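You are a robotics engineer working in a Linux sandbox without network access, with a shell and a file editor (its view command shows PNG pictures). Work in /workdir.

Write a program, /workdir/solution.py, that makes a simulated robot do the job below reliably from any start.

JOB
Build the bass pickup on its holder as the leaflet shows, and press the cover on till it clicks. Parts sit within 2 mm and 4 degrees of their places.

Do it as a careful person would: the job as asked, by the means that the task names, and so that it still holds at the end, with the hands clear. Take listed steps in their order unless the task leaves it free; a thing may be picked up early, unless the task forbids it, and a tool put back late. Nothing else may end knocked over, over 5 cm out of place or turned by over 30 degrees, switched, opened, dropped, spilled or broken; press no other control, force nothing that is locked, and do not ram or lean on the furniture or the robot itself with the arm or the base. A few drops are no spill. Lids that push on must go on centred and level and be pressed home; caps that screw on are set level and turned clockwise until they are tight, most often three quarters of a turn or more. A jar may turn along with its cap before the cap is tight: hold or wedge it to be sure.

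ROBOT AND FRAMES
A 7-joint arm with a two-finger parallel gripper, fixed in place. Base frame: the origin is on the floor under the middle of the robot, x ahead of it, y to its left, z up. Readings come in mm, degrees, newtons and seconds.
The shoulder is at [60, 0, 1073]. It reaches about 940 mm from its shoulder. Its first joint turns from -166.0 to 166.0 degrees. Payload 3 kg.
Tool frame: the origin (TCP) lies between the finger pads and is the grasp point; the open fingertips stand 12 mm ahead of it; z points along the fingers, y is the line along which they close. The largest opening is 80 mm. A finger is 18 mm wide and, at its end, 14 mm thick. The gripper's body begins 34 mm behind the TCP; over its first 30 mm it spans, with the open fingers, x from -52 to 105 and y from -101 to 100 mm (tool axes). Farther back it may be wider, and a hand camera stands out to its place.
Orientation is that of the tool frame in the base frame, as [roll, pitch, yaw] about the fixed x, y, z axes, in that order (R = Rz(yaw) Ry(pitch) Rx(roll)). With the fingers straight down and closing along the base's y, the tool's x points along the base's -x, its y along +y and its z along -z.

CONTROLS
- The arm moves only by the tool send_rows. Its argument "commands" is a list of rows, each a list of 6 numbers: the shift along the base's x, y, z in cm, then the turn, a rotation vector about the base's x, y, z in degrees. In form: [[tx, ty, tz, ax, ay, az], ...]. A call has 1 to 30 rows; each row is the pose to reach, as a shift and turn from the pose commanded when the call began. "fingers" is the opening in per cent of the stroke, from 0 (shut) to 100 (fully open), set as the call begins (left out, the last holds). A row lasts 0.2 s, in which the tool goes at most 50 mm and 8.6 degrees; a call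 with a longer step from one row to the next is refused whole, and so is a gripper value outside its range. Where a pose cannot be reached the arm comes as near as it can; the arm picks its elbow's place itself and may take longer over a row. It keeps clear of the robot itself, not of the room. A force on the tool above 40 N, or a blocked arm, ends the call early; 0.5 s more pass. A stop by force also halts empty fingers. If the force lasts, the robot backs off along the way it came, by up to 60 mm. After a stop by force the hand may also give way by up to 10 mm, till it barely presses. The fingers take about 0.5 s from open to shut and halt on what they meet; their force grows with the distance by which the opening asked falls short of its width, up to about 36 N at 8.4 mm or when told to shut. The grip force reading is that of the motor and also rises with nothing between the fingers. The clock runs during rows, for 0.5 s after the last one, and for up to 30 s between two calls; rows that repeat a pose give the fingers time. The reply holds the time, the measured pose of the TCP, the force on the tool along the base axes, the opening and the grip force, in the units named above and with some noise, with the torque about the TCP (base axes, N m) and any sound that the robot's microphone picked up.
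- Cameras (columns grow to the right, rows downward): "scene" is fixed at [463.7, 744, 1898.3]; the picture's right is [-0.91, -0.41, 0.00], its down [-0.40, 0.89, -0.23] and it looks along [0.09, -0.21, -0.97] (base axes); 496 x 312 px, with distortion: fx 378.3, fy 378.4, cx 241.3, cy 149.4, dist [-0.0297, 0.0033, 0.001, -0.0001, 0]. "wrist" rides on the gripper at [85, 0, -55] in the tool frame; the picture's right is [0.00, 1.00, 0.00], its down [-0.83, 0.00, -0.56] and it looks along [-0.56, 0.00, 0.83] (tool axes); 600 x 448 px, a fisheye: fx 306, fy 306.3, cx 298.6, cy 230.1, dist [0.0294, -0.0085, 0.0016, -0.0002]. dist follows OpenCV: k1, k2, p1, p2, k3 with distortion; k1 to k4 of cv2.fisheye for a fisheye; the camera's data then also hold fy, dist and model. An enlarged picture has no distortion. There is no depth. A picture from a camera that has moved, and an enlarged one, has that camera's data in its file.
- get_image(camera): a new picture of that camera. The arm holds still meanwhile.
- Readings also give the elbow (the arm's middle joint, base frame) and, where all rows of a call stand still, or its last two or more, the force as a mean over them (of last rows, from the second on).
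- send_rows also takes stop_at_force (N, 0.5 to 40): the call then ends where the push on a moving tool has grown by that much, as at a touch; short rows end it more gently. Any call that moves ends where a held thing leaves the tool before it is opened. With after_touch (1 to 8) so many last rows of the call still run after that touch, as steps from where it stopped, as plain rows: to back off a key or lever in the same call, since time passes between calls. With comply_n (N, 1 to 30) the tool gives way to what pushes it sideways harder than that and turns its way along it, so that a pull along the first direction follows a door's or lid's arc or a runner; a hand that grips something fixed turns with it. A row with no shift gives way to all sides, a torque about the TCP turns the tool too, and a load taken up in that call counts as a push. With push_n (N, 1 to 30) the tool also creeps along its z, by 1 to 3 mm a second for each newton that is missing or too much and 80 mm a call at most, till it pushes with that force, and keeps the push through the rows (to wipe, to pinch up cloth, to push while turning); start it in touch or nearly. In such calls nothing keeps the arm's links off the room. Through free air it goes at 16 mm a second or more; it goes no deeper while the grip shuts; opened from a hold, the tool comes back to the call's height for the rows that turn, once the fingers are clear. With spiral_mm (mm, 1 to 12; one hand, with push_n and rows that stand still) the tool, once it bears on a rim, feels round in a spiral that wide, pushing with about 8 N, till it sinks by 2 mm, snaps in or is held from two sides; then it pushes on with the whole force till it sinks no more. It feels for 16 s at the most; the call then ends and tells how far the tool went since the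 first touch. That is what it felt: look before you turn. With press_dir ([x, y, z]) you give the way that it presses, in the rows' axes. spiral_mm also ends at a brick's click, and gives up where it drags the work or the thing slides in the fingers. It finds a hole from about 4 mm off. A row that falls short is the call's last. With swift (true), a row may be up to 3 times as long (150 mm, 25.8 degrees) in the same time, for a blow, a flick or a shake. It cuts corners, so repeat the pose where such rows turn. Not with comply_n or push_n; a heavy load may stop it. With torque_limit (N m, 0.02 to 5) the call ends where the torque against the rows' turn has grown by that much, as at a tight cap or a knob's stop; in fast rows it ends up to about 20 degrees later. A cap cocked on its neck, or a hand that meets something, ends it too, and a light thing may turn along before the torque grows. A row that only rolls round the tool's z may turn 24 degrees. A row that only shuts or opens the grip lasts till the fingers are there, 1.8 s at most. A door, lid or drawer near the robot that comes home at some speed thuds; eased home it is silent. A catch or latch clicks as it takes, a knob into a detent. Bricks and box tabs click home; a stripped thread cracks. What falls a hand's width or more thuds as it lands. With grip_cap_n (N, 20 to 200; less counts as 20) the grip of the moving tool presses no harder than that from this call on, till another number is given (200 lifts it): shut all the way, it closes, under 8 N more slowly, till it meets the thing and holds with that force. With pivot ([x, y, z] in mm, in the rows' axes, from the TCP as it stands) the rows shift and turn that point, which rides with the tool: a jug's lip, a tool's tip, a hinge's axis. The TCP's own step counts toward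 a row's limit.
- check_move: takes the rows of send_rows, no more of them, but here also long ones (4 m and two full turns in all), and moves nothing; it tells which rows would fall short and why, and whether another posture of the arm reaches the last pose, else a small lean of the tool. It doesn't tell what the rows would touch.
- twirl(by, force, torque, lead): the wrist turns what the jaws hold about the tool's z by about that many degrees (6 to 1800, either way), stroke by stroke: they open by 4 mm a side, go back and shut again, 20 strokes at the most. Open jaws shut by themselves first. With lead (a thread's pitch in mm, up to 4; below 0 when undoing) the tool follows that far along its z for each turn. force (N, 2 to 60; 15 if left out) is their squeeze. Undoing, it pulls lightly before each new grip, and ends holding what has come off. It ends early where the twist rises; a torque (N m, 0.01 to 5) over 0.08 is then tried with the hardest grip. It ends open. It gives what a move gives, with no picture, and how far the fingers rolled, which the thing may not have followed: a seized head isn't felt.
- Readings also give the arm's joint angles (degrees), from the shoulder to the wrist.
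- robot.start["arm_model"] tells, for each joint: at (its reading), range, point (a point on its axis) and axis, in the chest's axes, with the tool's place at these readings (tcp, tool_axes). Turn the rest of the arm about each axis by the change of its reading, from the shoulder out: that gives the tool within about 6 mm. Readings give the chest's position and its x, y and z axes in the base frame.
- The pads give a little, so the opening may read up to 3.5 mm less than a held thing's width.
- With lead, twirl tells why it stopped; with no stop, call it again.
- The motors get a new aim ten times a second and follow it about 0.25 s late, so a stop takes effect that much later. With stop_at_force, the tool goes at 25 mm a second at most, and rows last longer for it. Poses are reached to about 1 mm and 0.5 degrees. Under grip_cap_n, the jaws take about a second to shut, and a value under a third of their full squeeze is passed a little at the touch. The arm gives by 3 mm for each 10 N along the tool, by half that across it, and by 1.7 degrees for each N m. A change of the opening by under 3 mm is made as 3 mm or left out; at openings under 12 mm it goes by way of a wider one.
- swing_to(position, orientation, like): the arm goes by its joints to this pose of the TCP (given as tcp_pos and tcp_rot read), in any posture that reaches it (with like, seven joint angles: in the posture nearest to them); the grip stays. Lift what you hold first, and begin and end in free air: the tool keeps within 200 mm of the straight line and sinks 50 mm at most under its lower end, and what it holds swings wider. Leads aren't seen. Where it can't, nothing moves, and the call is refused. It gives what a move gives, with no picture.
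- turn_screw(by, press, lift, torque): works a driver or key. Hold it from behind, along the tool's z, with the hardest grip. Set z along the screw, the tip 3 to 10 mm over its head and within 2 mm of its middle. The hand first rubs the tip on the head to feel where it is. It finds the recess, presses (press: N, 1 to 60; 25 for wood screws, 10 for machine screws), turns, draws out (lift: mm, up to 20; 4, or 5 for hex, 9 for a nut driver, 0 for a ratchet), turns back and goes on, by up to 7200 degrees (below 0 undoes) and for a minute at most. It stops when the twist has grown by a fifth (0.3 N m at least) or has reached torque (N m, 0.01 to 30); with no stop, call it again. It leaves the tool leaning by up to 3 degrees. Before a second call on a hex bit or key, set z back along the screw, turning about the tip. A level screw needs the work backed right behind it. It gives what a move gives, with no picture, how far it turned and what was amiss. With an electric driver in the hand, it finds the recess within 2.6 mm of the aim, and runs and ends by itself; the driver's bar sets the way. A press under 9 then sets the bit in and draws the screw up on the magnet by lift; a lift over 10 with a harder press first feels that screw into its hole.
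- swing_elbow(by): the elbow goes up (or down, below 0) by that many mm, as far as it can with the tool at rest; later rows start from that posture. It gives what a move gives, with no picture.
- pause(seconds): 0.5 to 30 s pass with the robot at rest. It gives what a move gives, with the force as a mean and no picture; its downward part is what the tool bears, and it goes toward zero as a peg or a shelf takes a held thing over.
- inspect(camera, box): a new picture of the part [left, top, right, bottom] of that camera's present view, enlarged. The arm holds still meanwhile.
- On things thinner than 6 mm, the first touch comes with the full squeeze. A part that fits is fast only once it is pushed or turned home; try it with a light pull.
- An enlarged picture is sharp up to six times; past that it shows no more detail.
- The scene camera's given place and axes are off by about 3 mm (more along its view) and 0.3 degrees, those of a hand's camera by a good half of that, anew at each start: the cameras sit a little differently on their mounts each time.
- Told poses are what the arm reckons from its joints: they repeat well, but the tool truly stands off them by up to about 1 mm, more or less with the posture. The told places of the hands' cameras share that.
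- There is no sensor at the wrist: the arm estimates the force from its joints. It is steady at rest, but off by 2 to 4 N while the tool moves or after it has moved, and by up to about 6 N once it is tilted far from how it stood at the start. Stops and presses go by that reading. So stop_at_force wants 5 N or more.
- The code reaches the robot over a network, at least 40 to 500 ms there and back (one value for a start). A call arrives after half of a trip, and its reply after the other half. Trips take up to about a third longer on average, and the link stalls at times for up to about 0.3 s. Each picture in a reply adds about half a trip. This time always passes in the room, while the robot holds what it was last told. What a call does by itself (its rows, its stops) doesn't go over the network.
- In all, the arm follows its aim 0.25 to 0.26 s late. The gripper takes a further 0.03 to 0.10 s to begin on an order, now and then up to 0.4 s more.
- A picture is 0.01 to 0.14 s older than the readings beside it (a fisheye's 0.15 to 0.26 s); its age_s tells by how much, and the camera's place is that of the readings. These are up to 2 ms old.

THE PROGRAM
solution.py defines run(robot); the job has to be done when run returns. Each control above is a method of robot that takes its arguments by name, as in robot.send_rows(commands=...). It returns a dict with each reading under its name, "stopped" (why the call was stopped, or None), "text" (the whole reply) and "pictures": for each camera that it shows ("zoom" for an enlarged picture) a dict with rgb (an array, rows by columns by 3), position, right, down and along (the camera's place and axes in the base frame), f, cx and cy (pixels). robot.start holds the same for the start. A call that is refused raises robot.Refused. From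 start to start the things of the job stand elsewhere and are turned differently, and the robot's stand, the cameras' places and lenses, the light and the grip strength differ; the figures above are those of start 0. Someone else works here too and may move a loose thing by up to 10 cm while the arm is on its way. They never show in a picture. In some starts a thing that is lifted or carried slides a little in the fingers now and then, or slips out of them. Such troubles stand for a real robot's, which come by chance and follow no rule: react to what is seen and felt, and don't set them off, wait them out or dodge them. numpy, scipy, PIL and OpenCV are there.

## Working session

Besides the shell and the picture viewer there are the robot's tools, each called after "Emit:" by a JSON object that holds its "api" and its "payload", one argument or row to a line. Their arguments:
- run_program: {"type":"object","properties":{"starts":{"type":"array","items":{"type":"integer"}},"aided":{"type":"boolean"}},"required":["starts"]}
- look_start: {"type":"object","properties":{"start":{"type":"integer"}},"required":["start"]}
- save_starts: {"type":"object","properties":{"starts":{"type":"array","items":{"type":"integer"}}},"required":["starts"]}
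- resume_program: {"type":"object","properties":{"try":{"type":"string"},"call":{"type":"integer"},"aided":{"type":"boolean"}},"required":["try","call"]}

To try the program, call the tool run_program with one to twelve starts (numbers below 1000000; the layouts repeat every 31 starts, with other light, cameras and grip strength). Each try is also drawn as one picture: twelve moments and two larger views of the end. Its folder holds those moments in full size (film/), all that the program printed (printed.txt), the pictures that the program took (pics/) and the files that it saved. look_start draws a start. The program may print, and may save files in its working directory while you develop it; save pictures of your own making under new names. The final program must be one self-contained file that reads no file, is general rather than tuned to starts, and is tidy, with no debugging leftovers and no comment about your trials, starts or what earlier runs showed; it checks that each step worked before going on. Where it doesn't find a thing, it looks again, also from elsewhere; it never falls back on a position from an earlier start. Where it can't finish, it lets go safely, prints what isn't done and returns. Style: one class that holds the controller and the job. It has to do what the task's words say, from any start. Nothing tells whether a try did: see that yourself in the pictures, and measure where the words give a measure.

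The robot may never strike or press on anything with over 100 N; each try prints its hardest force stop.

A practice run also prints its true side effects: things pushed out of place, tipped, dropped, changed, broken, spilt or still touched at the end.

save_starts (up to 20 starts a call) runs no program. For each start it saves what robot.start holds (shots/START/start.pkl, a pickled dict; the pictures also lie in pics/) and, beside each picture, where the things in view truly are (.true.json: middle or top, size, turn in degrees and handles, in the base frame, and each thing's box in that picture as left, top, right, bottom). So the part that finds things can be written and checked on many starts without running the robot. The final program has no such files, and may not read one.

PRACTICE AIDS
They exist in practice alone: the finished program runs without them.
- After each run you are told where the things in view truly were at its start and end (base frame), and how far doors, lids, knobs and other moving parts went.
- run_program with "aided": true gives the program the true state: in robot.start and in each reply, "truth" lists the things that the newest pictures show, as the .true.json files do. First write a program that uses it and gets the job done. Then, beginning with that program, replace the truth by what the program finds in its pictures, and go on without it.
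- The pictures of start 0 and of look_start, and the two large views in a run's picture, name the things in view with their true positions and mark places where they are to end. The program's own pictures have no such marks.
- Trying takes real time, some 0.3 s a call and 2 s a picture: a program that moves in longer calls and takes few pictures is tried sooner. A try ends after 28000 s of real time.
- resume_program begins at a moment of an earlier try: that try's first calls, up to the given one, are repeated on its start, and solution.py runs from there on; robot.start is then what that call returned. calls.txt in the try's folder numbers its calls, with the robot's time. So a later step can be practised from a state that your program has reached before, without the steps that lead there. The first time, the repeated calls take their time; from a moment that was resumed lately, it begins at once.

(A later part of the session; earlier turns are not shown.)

```bash
cd /workdir; sed -n 1,350p src/f_job.py
```

```text
# ---------------------------------------------------------------- the job

HOVER = 55
SEEN = 0.33
PATIENCE = 24
VIEWPOINTS = [(0, 0), (-110, 0), (110, 0), (0, 90), (0, -90)]
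PULLS = [pose(turn=UP * angle)[:3, 0] * length for angle in range(0, 360, 24) for length in (30, 60, 90)]


class PickupBuilder:
    """Drives the arm and builds the pickup.

    InterruptedError stands for a mishap that another try can mend, RuntimeError for one that ends the job.
    """

    def __init__(self, robot):
        self.robot, self.arm = robot, arm_model(robot.start)
        self.held = self.bare = self.mishap = None
        self.clicked = self.shaken = False
        self.note(robot.start)
        self.aim = self.tool
        self.lens = robot.start["pictures"]["wrist"]
        self.camera = inv(self.tool) @ camera_pose(self.lens)
        self.fixtures, self.built, self.loose, self.decoys, self.refused = [], [], [], [], []
        self.viewpoints, self.fallen = cycle(VIEWPOINTS), set()

    # -------------------------------------------------------- moving

    def note(self, reply, aim=None, touching=False):
        """Takes in the readings after a call, and checks that the arm arrived and still holds its part."""
        self.tool = pose(reply["tcp_pos"], Rotation.from_euler("xyz", reply["tcp_rot"], True).as_rotvec(True))
        self.joints, self.opening, self.reply = np.array(reply["joint angles"]), reply["grip_width"], reply
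        if aim is not None:
            self.aim = self.tool if reply["stopped"] else aim
        if "leant on" in reply["text"]:
            self.mishap = "the arm brushed against something"
        if self.held and (self.opening < self.held.pick.way.least or "left the tool" in (reply["stopped"] or "")):
            self.fallen.add(self.held.shape.name)
            self.held, self.shaken = None, True
            raise InterruptedError("the part slipped out of the fingers")
        if aim is not None and reply["stopped"] and not touching:
            self.shaken = True
            raise InterruptedError(f"the arm was stopped: {reply['stopped']}")

    def send(self, steps, opening=None, **options):
        """Runs rows, given in mm and degrees from the present aim."""
        steps = np.array(steps, float)
        if opening is not None:
            options["fingers"] = float(np.clip(opening / 0.8, 0, 100))
        try:
            reply = self.robot.send_rows(commands=(steps / (10, 10, 10, 1, 1, 1)).tolist(), **options)
        except self.robot.Refused as refusal:
            raise InterruptedError(f"a move was refused: {refusal}") from refusal
        self.note(reply, nudged(self.aim, steps[-1]), "stop_at_force" in options)

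    def move(self, goal, pace=16, rest=0, **options):
        step = step_between(self.aim, goal)
        count = int(np.clip(np.ceil(max(norm(step[:3]) / pace, norm(step[3:]) / 6)), 1, 30 - rest))
        self.send(np.outer(np.minimum(np.arange(1, count + rest + 1) / count, 1), step), **options)

    def feel(self, goal, force=7, pace=2):
        """Moves slowly till the tool meets something. Returns how far over the goal it ended."""
        self.move(goal, pace, stop_at_force=force)
        return self.tool[2, 3] - goal[2, 3]

    def line_up(self, goal):
        """Brings the held part's ends over those of the goal pose.

        Small steps are lost to the joints' friction, so each correction starts with a lift.
        """
        ends = np.outer(SIDES, AHEAD * self.held.shape.size[0])
        self.move(goal @ inv(self.held.in_hand), rest=3)
        for _ in range(6):
            miss = apply(goal, ends) - apply(self.tool @ self.held.in_hand, ends)
            if norm(miss[:, :2], axis=1).max() < 0.3:
                break
            step = 0.6 * step_between(self.tool, goal @ inv(self.held.in_hand))
            self.send([step + (0, 0, 3, 0, 0, 0)] + [step] * 4)

    def set_fingers(self, opening):
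        if abs(opening - self.opening) > 1:
            self.send(np.zeros((2, 6)), opening)

    def try_swing(self, posture, T):
        """Whether the arm went by its joints to the posture. The elbow swivels less than asked, so it asks for more."""
        turn = Rotation.from_matrix(T[:3, :3]).as_euler("xyz", degrees=True)
        like = follow(self.arm, [posture * (1, 1, 1.055, 1, 1, 1, 1)], [T], keep_swivel=True)[0][0]
        like = like if abs(like - posture).max() < 12 else posture
        try:
            reply = self.robot.swing_to(position=T[:3, 3].tolist(), orientation=turn.tolist(), like=like.tolist())
        except self.robot.Refused:
            self.refused.append(posture)
            return False
        self.note(reply, T)
        return True

    def things(self, but=None):
        return [other for other in self.fixtures + self.built + self.loose if other is not but]

    def arm_room(self, postures):
        return arm_gap(self.arm, postures, self.things())

    def bodies_at(self, T):
        carried = [thing(self.held.shape, T @ self.held.in_hand)] if self.held else []
        return hand(T, self.opening) + carried

    def route(self, goal):
        """Postures by which the arm swings to the goal posture without touching anything."""
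        ends, others = np.array([self.joints, goal]), self.things()
        shifts = [(0, 25), (0, 60), (0, 120), (60, 120), (0, 220), (120, 220), (200, 350)]
        between = np.repeat(np.linspace(*ends, 5), len(shifts), 0)
        lifted = [pose(unit((self.arm.points[0] - T[:3, 3]) * (1, 1, 0)) * back + UP * rise) @ T
                  for T, (back, rise) in zip(tool_poses(self.arm, between), cycle(shifts))]
        vias, reached = follow(self.arm, between, lifted, keep_swivel=True)
        nodes = np.vstack([ends, vias[reached]])
        arm_rooms = self.arm_room(ends) - 2
        hand_rooms = np.array([room_for(self.bodies_at(T), others) - 1 for T in tool_poses(self.arm, ends)])

        def is_clear(a, b):
            """Room may be as scarce as at the route's ends only near them."""
            postures = np.linspace(nodes[a], nodes[b], int(abs(nodes[a] - nodes[b]) @ (4, 4, 2, 3, 2, 2, 1) / 10) + 3)
            away = np.maximum(abs(postures[:, None] - ends).sum(2) - 15, 0)
            arm_needs, hand_needs = (arm_rooms + 0.2 * away).min(1), (hand_rooms + 0.1 * away).min(1)
            return (self.arm_room(postures) > np.minimum(arm_needs, 14)).all() and all(
                room_for(self.bodies_at(T), others) > min(need, 8)
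                for T, need in zip(tool_poses(self.arm, postures), hand_needs))

        queue, done = [(0, [0])], set()
        while queue:
            cost, path = heappop(queue)
            if path[-1] in done or len(path) > 1 and not is_clear(*path[-2:]):
                continue
            if path[-1] == 1:
                return nodes[path[1:]]
            done.add(path[-1])
            for k, node in enumerate(nodes):
                left = norm(node - nodes[path[-1]]) + norm(node - goal) - norm(nodes[path[-1]] - goal)
                heappush(queue, (cost + left + 15, path + [k]))
        raise InterruptedError("there is no clear way for the arm")

    def travel(self, posture, T):
        """Swings to the posture in short stretches, since a long swing may stray from the checked way."""
        stops = [self.joints]
        for via in self.route(posture):
            stops += list(np.linspace(stops[-1], via, int(abs(via - stops[-1]).max() / 45) + 2)[1:])
        for stop in stops[1:-1]:
            self.try_swing(stop, tool_poses(self.arm, stop)[0])
        if not self.try_swing(posture, T):
            if abs(posture - self.joints).max() > 20:
                raise InterruptedError("the arm cannot take the planned posture")
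            self.move(T, rest=1)

    def travel_beside(self, posture, T):
        """Swings to one side of the tool pose, from where the hand does not hide what lies below."""
        goals = [T @ pose(LEFT * 28 * side) for side in (*SIDES, 0)]
        postures, reached = follow(self.arm, [posture] * 3, goals, keep_swivel=True)
        rooms = np.minimum(self.arm_room(postures), 30)
        rooms += [30 * (room_for(self.bodies_at(goal), self.things()) > 5) for goal in goals]
        best = np.where(reached, rooms - (0, 0, 12), -np.inf).argmax() if reached.any() else 2
        self.travel(postures[best], goals[best])

    def reach(self, goals, rise, least):
        """For each tool pose, the best posture for coming down on it from rise above, and its cost."""
        goals, swivels = np.repeat(goals, len(SWIVELS), 0), np.tile(SWIVELS, len(goals))
        above, usable = postures_for(self.arm, raised(goals, rise), swivels)
        room = self.arm_room(above)
        usable &= room > least
        if rise and usable.any():
            below, reached = follow(self.arm, above[usable], goals[usable])
            room[usable] = np.minimum(room[usable], self.arm_room(below)) - 1e3 * ~reached
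        costs = 25 / np.clip(room + 6, 1, 50) + 0.004 * abs(swivels) + 0.002 * abs(above - self.joints).sum(1)
        costs += sum(2 * (abs(above - posture)[:, :4].max(1) < 15) for posture in self.refused)
        costs = np.where(usable & (room > least), costs, np.inf).reshape(-1, len(SWIVELS))
        return above.reshape(len(costs), -1, 7)[np.arange(len(costs)), costs.argmin(1)], costs.min(1)

    def reachable(self, options, rise, least=3):
        """The options whose tool pose the arm can take, each with its posture, the cheapest first."""
        goals = np.array([option.tool for option in options])
        postures, costs = self.reach(goals, rise, least) if options else ([], [])
        for option, posture, cost in zip(options, postures, costs):
            option.posture, option.cost = posture, option.cost + cost
        return sorted((option for option in options if option.cost < np.inf), key=lambda option: option.cost)

    # -------------------------------------------------------- seeing

    def zoom(self, box):
        self.note(self.robot.pause(seconds=0.5))
        picture = self.robot.inspect(camera="wrist", box=[int(v) for v in box])["pictures"]["zoom"]
        return make_view(picture["rgb"], self.tool @ self.camera, picture["f"], (picture["cx"], picture["cy"]),
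                         hand(self.tool, self.opening)[:2] + self.fixtures[2:])

    def look(self, points, margin=6):
        """An enlarged wrist picture that holds the points."""
        local = apply(inv(self.tool @ self.camera), points)
        angles = np.arctan2(norm(local[:, :2], axis=1), local[:, 2])[:, None]
        radii = self.lens["f"] * angles * (1 + self.lens["dist"][0] * angles ** 2)
        pixels = (self.lens["cx"], self.lens["cy"]) + radii * unit(local[:, :2])
        size = np.array(self.lens["rgb"].shape[1::-1])
        low, high = np.clip([pixels.min(0), pixels.max(0)], 0, size)
        half = np.clip((high - low).max() / 2 + margin, 50, 170)
        centre = np.clip((low + high) / 2, half, size - half)
        return self.zoom([*(centre - half), *(centre + half)])

    def look_at(self, *things, margin=12):
        return self.look(np.vstack([points_of(one) for one in things]), margin)

    def calibrate(self):
        """Finds how the wrist camera truly sits, from where it sees the open finger pads."""
        pads, views = pads_shape(self.opening), []
        for side in SIDES:
            views.append(self.look(apply(self.tool, np.array([[0, side * (self.opening / 2 + 4), 3]]))))
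            views[-1].covers = []
        ray = unit(self.camera[:3, 3])
        starts = [self.tool @ pose(np.cross(ray, LEFT) * a + LEFT * b + ray * c)
                  for a, b, c in product((-2, 0, 2), (-2.5, 0, 2.5), (-2, 2))]
        T, score = max((fit(pads, T, views, (3, 2, 1.5, 1, 0.6), (3, 3, 3, 0.2, 0.2, 0.2), expected=self.tool)
                        for T in starts), key=lambda result: result[1])
        if score > 0.45:
            self.camera = inv(T) @ self.tool @ self.camera
        return score > 0.45

    def outlooks(self, eye, headings):
        """Tool poses that put the camera at eye or nearer to the robot, with the fingers out of its view down."""
        inward = unit((self.arm.points[0] - eye) * (1, 1, 0))
        for retreat, rise in ((0, 0), (50, 0), (100, 30), (150, 80), (220, 150)):
            tools = [pose(eye + inward * retreat + UP * rise, UP * angle) @ DOWN @ pose(turn=LEFT * 20)
                     @ pose(-self.camera[:3, 3]) for angle in headings]
            yield from self.reachable([Record(tool=T, cost=0) for T in tools
                                       if room_for(self.bodies_at(T), self.things()) > 10], 0)

    def overlook(self, eye, headings):
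        if (outlook := next(self.outlooks(eye, headings), None)) is None:
            raise InterruptedError("the camera cannot be brought over the bench")
        self.travel(outlook.posture, outlook.tool)

    def share_seen(self, T, part):
        """How much of the part's outline the camera would see with the open hand at T."""
        view = Record(rgb=self.lens["rgb"], T=T @ self.camera, f=self.lens["f"], covers=hand(T, 80)[:2],
                      centre=np.array([self.lens["cx"], self.lens["cy"]]))
        places, _, facing = outline(part.shape, part.T, view, self.things(but=part))
        return len(places) / facing

    def stereo_pairs(self, part, pick):
        """Pairs of (posture, tool pose) side by side over the part, first over the grasp if there is one."""
        outlooks = chain([Record(tool=raised(pick.tool, HOVER), posture=pick.posture)] if pick else [],
                         self.outlooks(middle(part.shape, part.T) + UP * 170, range(0, 360, 20)))
        for outlook in outlooks:
            tools = [outlook.tool @ pose(LEFT * 26 * side) for side in SIDES]
            postures, reached = follow(self.arm, [outlook.posture] * 2, tools, keep_swivel=True)
            rooms = [room_for(hand(T, 80), self.things()) for T in tools]
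            if reached.all() and min(*self.arm_room(postures), *rooms) > 7:
                yield list(zip(postures, tools))

    def behold(self, part, pick=None):
        """Takes two views of the part, from the first pair of places that shows it well, else from the best."""
        pair = max(islice(self.stereo_pairs(part, pick), 20), default=None,
                   key=lambda pair: min(0.6, *(self.share_seen(T, part) for _, T in pair)))
        if pair is None:
            raise InterruptedError(f"the camera cannot be brought over the {part.shape.name}")
        self.set_fingers(80)
        views = []
        for posture, T in pair:
            self.travel(posture, T)
            views.append(self.look_at(part, margin=35))
        return views

    def find_fixtures(self):
        picture = self.robot.start["pictures"]["scene"]
        scene = make_view(picture["rgb"], camera_pose(picture), picture["f"], (picture["cx"], picture["cy"]))
        eye, along = scene.T[:3, 3], scene.T[:3, 2]
        centre = eye + along * (BENCH - eye[2]) / along[2]
        self.move(raised(self.aim, max(0, BENCH + 410 - self.aim[2, 3])), pace=40, opening=80)
        calibrated = False
        for shift in ((0, 0), (-150, 0), (0, 150), (0, -150), (150, 0)):
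            self.overlook(centre + (*shift, 490), range(0, 360, 15))
            calibrated = calibrated or self.calibrate()
            view = self.zoom((110, 0, 490, 330))
            bird = bird_view([view], pose((*view.T[:2, 3], BENCH)), 450, 450, 1.4)
            found = [propose(form, pose(), bird, 2.5, range(0, 360, 3), 1)[0] for form in (HOLDER, BOARD)]
            holder, board = (thing(form, fit(form, T, [view], (6, 4, 3, 2), (8, 8, 0.5, 0.1, 0.1, 3))[0])
                             for form, (T, _) in zip((HOLDER, BOARD), found))
            shifts = np.array([pose((x, y, 0)) @ LEAN for x in range(-168, 169, 8) for y in range(100, 240, 5)])
            poses = np.concatenate([holder.T @ pose(turn=UP * (side + turn)) @ shifts
                                    for side in (0, 180) for turn in range(-10, 11, 2)])
            scores = match(LEAFLET, poses, view, 3) + match(LEAFLET, poses, scene, 2)
            if calibrated and found[0][1] > 0.38 and found[1][1] > 0.3 and scores.max() > 0.45:
                self.fixtures = [holder, board, thing(LEAFLET, fit_leaflet(poses[scores.argmax()], view)[0])]
                return
        raise RuntimeError("the holder, the parts board and the leaflet were not all found")

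    def work_area(self):
        """A frame on the bench amid the parts, with its x along the bench, away from the parts board."""
        holder, board = self.fixtures[0].T, self.fixtures[1].T
        turn = heading(holder[:3, 0]) + 180 * (apply(inv(holder), board[:3, 3])[0] > 0)
        return pose((*holder[:2, 3], BENCH), UP * turn) @ pose(AHEAD * 30)

    def survey(self):
        """Finds the loose parts and the bare bench anew, from the next viewpoint."""
        area = self.work_area()
        headings = [heading(area[:3, 0]) + side * 90 + k for side in SIDES for k in (-15, 0, 15)]
        self.set_fingers(80)
        self.overlook(apply(area, np.r_[next(self.viewpoints), 450]), headings)
        views = [self.look(apply(area, np.array([(x + s * half, t * 150, 0) for s in SIDES for t in SIDES])), 0)
                 for x, half in ((0, 330), (-190, 120), (0, 120), (190, 120))]
        bird = bird_view(views, area, 330, 180, 0.5)
        for fixture in self.fixtures[bool(self.built):2]:
            fixture.T = fit(fixture.shape, fixture.T, [bird], (4, 2, 1.2), (4, 4, 0.3, 0.1, 0.1, 2))[0]
        self.follow_leaflet(views[0])
        self.loose = find_parts(bird, self.fixtures, self.built, self.decoys, self.fallen)
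        self.bare = Record(view=bird, mask=bare_bench(bird, self.loose))

    def follow_leaflet(self, view):
        """Keeps track of the leaflet, which stands loose."""
        leaflet, view = self.fixtures[2], Record(**{**vars(view), "covers": view.covers[:2]})
        poses = np.array([nudged(leaflet.T, (x, y, 0, 0, 0, turn))
                          for x, y, turn in product(range(-60, 61, 6), range(-60, 61, 6), range(-16, 17, 2))])
        starts = leaflet.T, poses[match(LEAFLET, poses, view, 3).argmax()]
        T, score = max((fit_leaflet(T, view) for T in starts), key=lambda result: result[1])
        leaflet.T = T if score > 0.3 else leaflet.T

    def is_bare(self, body, wide=False):
        """Whether the last survey saw plain bench under the body and round it."""
        points = points_of(body) * (1, 1, 0) + UP * BENCH
        pixels = project(self.bare.view, points[None])
        return inside(self.bare.view, pixels, 30).all() and sample(self.bare.mask, pixels).min() > 12.5 + 60 * wide

    def locate(self, part, views, rough=False):
        """Fits a resting part to the views, and checks that it is there."""
        result = fit_resting(part, views, self.things(but=part), rough)
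        sunk = lowest(thing(part.shape, result.T)) < BENCH - 4
        if sunk or result.score < (KINDS[part.shape.name].sure if rough else SEEN):
            self.decoys.append(part)
            self.loose = [other for other in self.loose if other is not part]
            raise InterruptedError(f"the {part.shape.name} is not where it was")
        part.T, part.eye = result.T, views[-1].T[:3, 3]

    def sight(self, base, seat, earlier=()):
        """Looks at the held part and its seat, and fits both the part and its base. Returns the view."""
        part = self.held
        view = self.look_at(self.bodies_at(self.tool)[-1], thing(part.shape, base.T @ seat), margin=25)
        held = fit_held(part, self.tool, view)
        if held.score > SEEN:
            part.in_hand = inv(self.tool) @ held.T
        view.covers.append(self.bodies_at(self.tool)[-1])
        above = [other for other in self.built if other.T[2, 3] > base.T[2, 3] - 1 and other is not base]
        below = best_fit(base.shape, [base.T], [*earlier, view], (1.5, 1.5, 1, 0.3, 0.3, 1), above)
        if below.score > SEEN:
            base.T = below.T
        return view
```

```bash
cd /workdir; sed -n 350,700p src/f_job.py
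```

```text
    # -------------------------------------------------------- planning

    def base_of(self, part):
        return next(other for other in self.fixtures + self.built if other.shape is KINDS[part.shape.name].base)

    def seats(self, part):
        """The free places for the part, both ways round."""
        places = [self.base_of(part).T @ pose(seat) for seat in KINDS[part.shape.name].seats]
        taken = [other.T for other in self.built if other.shape is part.shape]
        return [T @ turn for T in places for turn in spins(180)
                if all(norm((T - other)[:2, 3]) > 9 for other in taken)]

    def picks(self, part, others, firm):
        """The grasps that the hand and the arm can take, the best first."""
        kind, options = KINDS[part.shape.name], []
        lying = spun(part.T, self.fixtures[0].T[:3, 0]) if part.shape is POLE else part.T
        for turn, way in product(kind.alike, kind.grips):
            T = lying @ turn
            frame = T @ way.frame
            if tilt(frame) > 45 + 10 * way.hangs or part.shape is POLE and abs(frame[2, 1]) > 0.15:
                continue
            for (k, squeeze), offset, pitch in product(enumerate(squeezes(part.shape, T, way)), way.offsets, PITCHES):
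                grasp = grasp_pose(way, offset, pitch)
                cost = 0.03 * (abs(offset) + abs(pitch - kind.pitch)) + 0.02 * tilt(frame) + 1.5 * k
                options.append(Record(T=T, squeeze=squeeze, grasp=grasp, way=way, tool=T @ squeeze @ grasp,
                                      firm=way.firm and k == 0, cost=cost, opening=None))
        options = self.reachable([pick for pick in options if pick.firm >= firm], HOVER - 15)
        queue = [(pick.cost, k) for k, pick in enumerate(options)]
        while queue:
            pick = options[(k := heappop(queue)[1])]
            if pick.opening:
                yield pick
                continue
            for stroke in (10, 5):
                room = room_for(hand(raised(pick.tool, 2.5), pick.way.width + stroke, stroke), others)
                if room > (2 if stroke == 10 else 0.5):
                    pick.opening = pick.way.width + stroke
                    pick.cost += 3 / min(room, 3) - stroke / 10
                    heappush(queue, (pick.cost, k))
                    break

    def placings(self, part, pick, targets, rise):
        """The targets (pose, cost) at which the grasp can let go of the part, the best first."""
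        others = self.things(but=part)
        places = self.reachable([Record(T=T, tool=T @ pick.grasp, cost=cost) for T, cost in targets], rise)
        for place in places:
            place.room = room_for(hand(raised(place.tool, 2), pick.way.width + 6, 6), others)
            if place.room > 0.5:
                place.cost += 2 / min(place.room, 2) + 0.002 * abs(place.posture - pick.posture).sum()
                yield place

    def best_seat(self, part, pick):
        kind = KINDS[part.shape.name]
        targets = [(raised(T, kind.drop), 0) for T in self.seats(part) if pick.firm]
        return min(self.placings(part, pick, targets, kind.entry + 20 - kind.drop),
                   key=lambda place: place.cost, default=None)

    def best_spot(self, part, pick):
        """A free spot on the bench to set the part down on, from where it can be taken well."""
        setting = setting_down(part.shape, pick)
        area, others, targets = self.work_area() @ pose(UP * -BENCH), self.things(but=part), []
        for x, y, turn in product(range(-100, 181, 28), range(-100, 101, 25), range(0, 360, 40)):
            spot = area @ pose((x, y, 0), UP * turn)
            body = thing(part.shape, spot @ setting.rests)
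            if self.is_bare(body, wide=pick.way.hangs) and (room := gap(body, others, 30)) > 8:
                targets.append((spot @ setting.T, 0.005 * self.range_of(spot) - 0.1 * room))
        places = (place for place in self.placings(part, pick, targets, HOVER - 15) if place.room > 2)
        for place in islice(places, 40):
            place.rests = place.T @ inv(setting.T) @ setting.rests
            if self.grasp_cost(part, place.rests) < 4 + 3 * pick.way.hangs:
                return place
        return None

    def range_of(self, T):
        return norm(T[:2, 3] - self.arm.points[0, :2])

    def grasp_cost(self, part, T):
        """How hard it would be to grasp the part at T: firmly if it is upright, else so as to right it."""
        upright = is_upright(part.shape, T)
        picks = self.picks(thing(part.shape, T), self.things(but=part), firm=upright)
        return next((pick.cost for pick in picks if upright or setting_down(part.shape, pick).cost < 100), 12)

    def plan_seating(self, part):
        """A grasp with which the part can be taken and seated, or None."""
        plans = []
        for pick in islice(self.picks(part, self.things(but=part), firm=True), 60):
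            if place := self.best_seat(part, pick):
                plans.append((pick.cost + place.cost, len(plans), pick))
            if len(plans) == 4:
                break
        return min(plans)[2] if plans else None

    def plan_moving(self, part):
        """A grasp with which the part can be set down upright on a free spot, or None."""
        picks = sorted(islice(self.picks(part, self.things(but=part), firm=False), 100),
                       key=lambda pick: pick.cost + 0.1 * setting_down(part.shape, pick).cost)
        return next((pick for pick in picks[:3] + picks[3::12] if self.best_spot(part, pick)), None)

    def plan(self, part):
        return part.shape is ORDER[len(self.built)] and self.plan_seating(part) or self.plan_moving(part)

    def hooks(self, part):
        """Ways to set the corner of one open finger on the part's top, in a hole if it has one; the best first."""
        points, options = points_of(part), []
        top = pose((*middle(part.shape, part.T)[:2], BENCH + np.ptp(points[:, 2])))
        for x, turn, pitch, roll in product(KINDS[part.shape.name].catches, range(0, 360, 8),
                                            (15, 35, 45, 52, 59, 66), (20, -20, 8, -8)):
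            tool = top @ pose(part.T[:3, 0] * (x, x, 0), UP * turn) @ hook_pose(pitch, roll)
            options.append(Record(tool=tool, cost=0.02 * (pitch + abs(x)) + 8 / abs(roll)))
        return (hook for hook in self.reachable(options, 12, least=-2)
                if room_for(hand(hook.tool, 80), self.things(but=part)) > 2)

    def plan_drag(self, part):
        """A hook and a pull that bring the part within the hand's reach, or nearer to it."""
        hooks, others, drags = list(islice(self.hooks(part), 40)), self.things(but=part), []
        least = min(6, gap(thing(part.shape, raised(part.T, 2)), others) - 1)
        for pull in PULLS if hooks else ():
            path = [thing(part.shape, pose(pull * share + UP * 2) @ part.T) for share in np.linspace(0.1, 1, 10)]
            slides = self.is_bare(path[-1]) and all(gap(body, others) > least for body in path)
            if slides and (hook := self.hook_for(pull, hooks, others)):
                cost = 0.3 * hook.cost + 0.02 * self.range_of(path[-1].T) - 0.05 * gap(path[-1], others, 30)
                pick = next(self.picks(thing(part.shape, pose(pull) @ part.T), others, firm=False), None)
                drags.append(Record(hook=hook, pull=pull, cost=cost + (pick.cost if pick else 12)))
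        return min(drags, key=lambda drag: drag.cost, default=None)

    def hook_for(self, pull, hooks, others):
        """The first of the hooks from which arm and hand can make the pull, or None."""
        paths = np.array([[pose(pull * share) @ hook.tool for share in np.linspace(0, 1, 6)] for hook in hooks])
        starts = np.repeat([hook.posture for hook in hooks], 6, 0)
        postures, reached = follow(self.arm, starts, np.concatenate(paths))
        rooms = np.where(reached, self.arm_room(postures), -np.inf).reshape(-1, 6)
        clear = rooms.min(1) > np.minimum(rooms[:, 0] - 1, 4)
        return next((hook for hook, path, usable in zip(hooks, paths, clear)
                     if usable and all(room_for(hand(T, 80), others) > 2 for T in path)), None)

    def blocker_of(self, part):
        """The loose part that lies on this one or keeps the fingers from it, or None."""
        neighbours = [other for other in self.loose if other is not part]
        if pick := next(self.picks(part, self.fixtures + self.built, firm=False), None):
            bodies = hand(pick.tool, pick.opening, 10)
            return min((other for other in neighbours if gap(other, bodies) < 3),
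                       key=lambda other: gap(other, bodies), default=None)
        return None

    # -------------------------------------------------------- handling

    def examine(self, part):
        """Looks at the part from close by. Returns the last view and a grasp, or None for the grasp."""
        views = self.behold(part, self.plan(part))
        self.locate(part, views, rough=True)
        return views[-1], self.plan(part)

    def take(self, part, pick, view):
        """Grips the part and lifts it."""
        part.T, part.pick = pick.T, pick
        self.travel(pick.posture, raised(pick.tool, HOVER - 15))
        self.move(raised(pick.tool, 24), rest=3, opening=pick.opening)
        self.feel(raised(pick.tool, 2), pace=3)
        self.locate(part, [view, self.look_at(part)])
        if self.feel(part.T @ pick.squeeze @ pick.grasp) > 2.5:
            raise InterruptedError(f"something keeps the fingers from the {part.shape.name}")
        self.send(np.zeros((1, 6)), opening=0)
        if not pick.way.least < self.opening < pick.way.width + 1.5:
            self.set_fingers(pick.opening)
            self.decoys.append(part)
            raise InterruptedError(f"the fingers missed the {part.shape.name}")
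        offset = step_between(inv(pick.grasp), inv(self.tool) @ part.T @ pick.squeeze)
        part.in_hand = nudged(inv(pick.grasp), offset * (1, 0, 1, 0, 1, 0))
        self.held, self.loose = part, [other for other in self.loose if other is not part]
        self.move(raised(self.aim, 8), pace=4)
        self.move(raised(self.aim, HOVER - 8))

    def let_go(self):
        """Opens the fingers a little, lifts them clear and opens them wide."""
        part, self.held = self.held, None
        part.T = self.tool @ part.in_hand
        self.set_fingers(part.pick.way.width + 6)
        self.move(raised(self.aim, 24), pace=8)
        self.move(raised(self.aim, 16), opening=80, rest=1)

    def put_down(self):
        """Sets the held part down on a free spot of the bench."""
        part = self.held
        if (place := self.best_spot(part, part.pick)) is None:
            raise RuntimeError(f"there is no free spot for the {part.shape.name}")
        self.travel(place.posture, raised(place.tool, HOVER - 15))
        held = fit_held(part, self.tool, self.look_at(self.bodies_at(self.tool)[-1]))
        part.in_hand = inv(self.tool) @ held.T if held.score > SEEN else part.in_hand
        goal = place.T @ inv(part.in_hand)
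        self.move(raised(goal, 10))
        self.feel(raised(goal, -1), force=6)
        self.let_go()
        part.T = place.rests
        self.loose.append(part)

    def drag(self, hook, pull):
        """Draws a part over the bench with one finger, and looks where it has come to lie."""
        self.travel(hook.posture, raised(hook.tool, 12))
        self.feel(raised(hook.tool, -5), force=6, pace=1)
        self.move(raised(self.aim, -1), rest=1)
        self.feel(pose(pull) @ self.aim, force=18, pace=4)
        self.move(raised(self.aim, 25), pace=6)
        self.viewpoints = cycle(VIEWPOINTS)
        self.survey()

    def seat(self, place):
        """Carries the held part to its seat, sets it in and checks that it sits there."""
        part, kind, base = self.held, KINDS[self.held.shape.name], self.base_of(self.held)
        seat = inv(base.T) @ raised(place.T, -kind.drop)
        self.travel_beside(place.posture, raised(place.tool, kind.entry + 20 - kind.drop))
        side_view = self.sight(base, seat)
        self.move(raised(base.T @ seat, kind.entry + 16) @ inv(part.in_hand))
        for shift in ((0, 0), (0, 0), (0.9, 0), (-0.9, 0), (0, 0.8), (0, -0.8)):
            self.move(raised(base.T @ seat, kind.entry + 4) @ inv(part.in_hand), pace=8)
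            self.sight(base, seat, [side_view])
            self.line_up(raised(base.T @ seat @ pose((*shift, 0)), kind.entry + 1.5))
            if self.feel(raised(self.aim, kind.drop - kind.entry - 2.5), force=8, pace=1.5) < 2.6 + kind.proud:
                break
            self.move(raised(self.aim, kind.entry / 2), pace=4)
        else:
            self.shaken = True
            self.move(raised(self.aim, 30), pace=8)
            self.put_down()
            raise InterruptedError(f"the {part.shape.name} does not go into its seat")
        self.let_go()
        part.T = base.T @ seat
        (self.built if self.sits(part, [self.look_at(part, margin=25)]) else self.loose).append(part)

    def sits(self, part, views):
        """Whether the views show the part in the seat where it is supposed to be. Notes where it is."""
        kind, seat = KINDS[part.shape.name], part.T
        result = fit_resting(part, views, [other for other in self.built if other is not part])
        ends = np.outer(SIDES, AHEAD * part.shape.size[0]) + UP * part.shape.size[2] / 2
        miss = apply(result.T, ends) - apply(seat, ends)
        good = norm(miss[:, :2], axis=1).max() < 2 and miss[:, 2].max() < 1.8 + kind.proud and tilt(result.T) < 5
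        if result.score > SEEN and not (good and part.shape is POLE):
            part.T = levelled(result.T) if good else result.T
        return good and result.score > SEEN

    def review(self):
        """After a knock, counts the uppermost parts as loose again, till one is seen to sit in its place."""
        while self.shaken and self.built and not self.sits(self.built[-1], self.behold(self.built[-1])):
            self.loose.append(self.built.pop())
        self.shaken = False

    def press_cover(self):
        """Presses on the cover's long edges, beside the pole pieces, harder each time till it clicks."""
        back = raised(self.built[-1].T, COVER.size[2])
        touches = self.reachable([Record(tool=back @ turn @ tip_pose(pitch), cost=0.02 * pitch)
                                  for turn, pitch in product(spins(180), (0, 10, 20, 30))], 20)
        if not touches:
            raise RuntimeError("the fingers cannot reach the cover")
        touch = touches[0]
        self.set_fingers(13)
        self.travel(touch.posture, raised(touch.tool, 20))
        for force in (32, 35, 38):
            self.move(raised(touch.tool, 4))
            self.feel(raised(touch.tool, -20), force, pace=1)
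            self.clicked = bool(re.search("heard:.*(snap|click)", self.reply["text"]))
            if self.clicked:
                return
        self.move(raised(touch.tool, 25), pace=8)
        self.loose.append(self.built.pop())
        print("Trying again: the cover did not click.")

    def advance(self):
        """Seats the next part, or first makes that possible: by moving it, or what is in its way."""
        form = ORDER[len(self.built)]
        if not self.held:
            parts = [part for part in self.loose if part.shape is form]
            if not parts:
                raise InterruptedError(f"the {form.name} was not found")
            part = max(parts, key=lambda part: part.score)
            view, pick = self.examine(part)
            if not pick and (blocker := self.blocker_of(part)):
                part = blocker
                view, pick = self.examine(part)
            if not pick:
                if (drag := self.plan_drag(part)) is None:
                    self.decoys.append(part)
                    raise InterruptedError(f"the {part.shape.name} cannot be reached")
                return self.drag(drag.hook, drag.pull)
            self.take(part, pick, view)
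        place = self.held.shape is form and self.best_seat(self.held, self.held.pick)
        return self.seat(place) if place else self.put_down()

    def lift(self):
        self.move(raised(self.aim, max(0, BENCH + 95 - self.aim[2, 3])), pace=10)

    def recover(self):
        """Lifts the hand clear and, if it is empty, looks over the bench anew."""
        self.lift()
        if not self.fixtures:
            self.find_fixtures()
        if not self.held:
            self.review()
            self.survey()
        self.mishap = None

    def withdraw(self):
        """Sets down whatever is still held, and takes the open hand clear."""
        with suppress(InterruptedError, RuntimeError):
            if self.held:
                self.put_down()
        with suppress(InterruptedError):
            if self.held:
                self.feel(raised(self.aim, BENCH - lowest(self.bodies_at(self.aim)[-1])), pace=5)
                self.let_go()
        with suppress(InterruptedError):
            self.lift()
            self.set_fingers(80)

    def build(self):
        """Works on till the cover clicks, or till many steps in a row have brought nothing."""
        best = idle = 0
        while not self.clicked:
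            try:
                if self.mishap or self.bare is None:
                    self.recover()
                if len(self.built) < len(ORDER):
                    self.advance()
                else:
                    self.press_cover()
            except InterruptedError as mishap:
                print(f"Trying again: {mishap}.")
                self.mishap = mishap
            idle += 1
            if len(self.built) > best:
                best, idle, self.viewpoints = len(self.built), 0, cycle(VIEWPOINTS)
            if idle == PATIENCE:
                raise RuntimeError(self.mishap or "the next part does not go into its seat")

    def run(self):
        try:
            self.build()
            print("The pickup is built, and its cover has clicked home.")
        except RuntimeError as trouble:
            left = [f"seat the {form.name}" for form in ORDER[len(self.built):]] + ["press the cover home"]
            print(f"Giving up: {trouble}. Not done: {', '.join(left)}.")
        self.withdraw()


def run(robot):
    PickupBuilder(robot).run()
```

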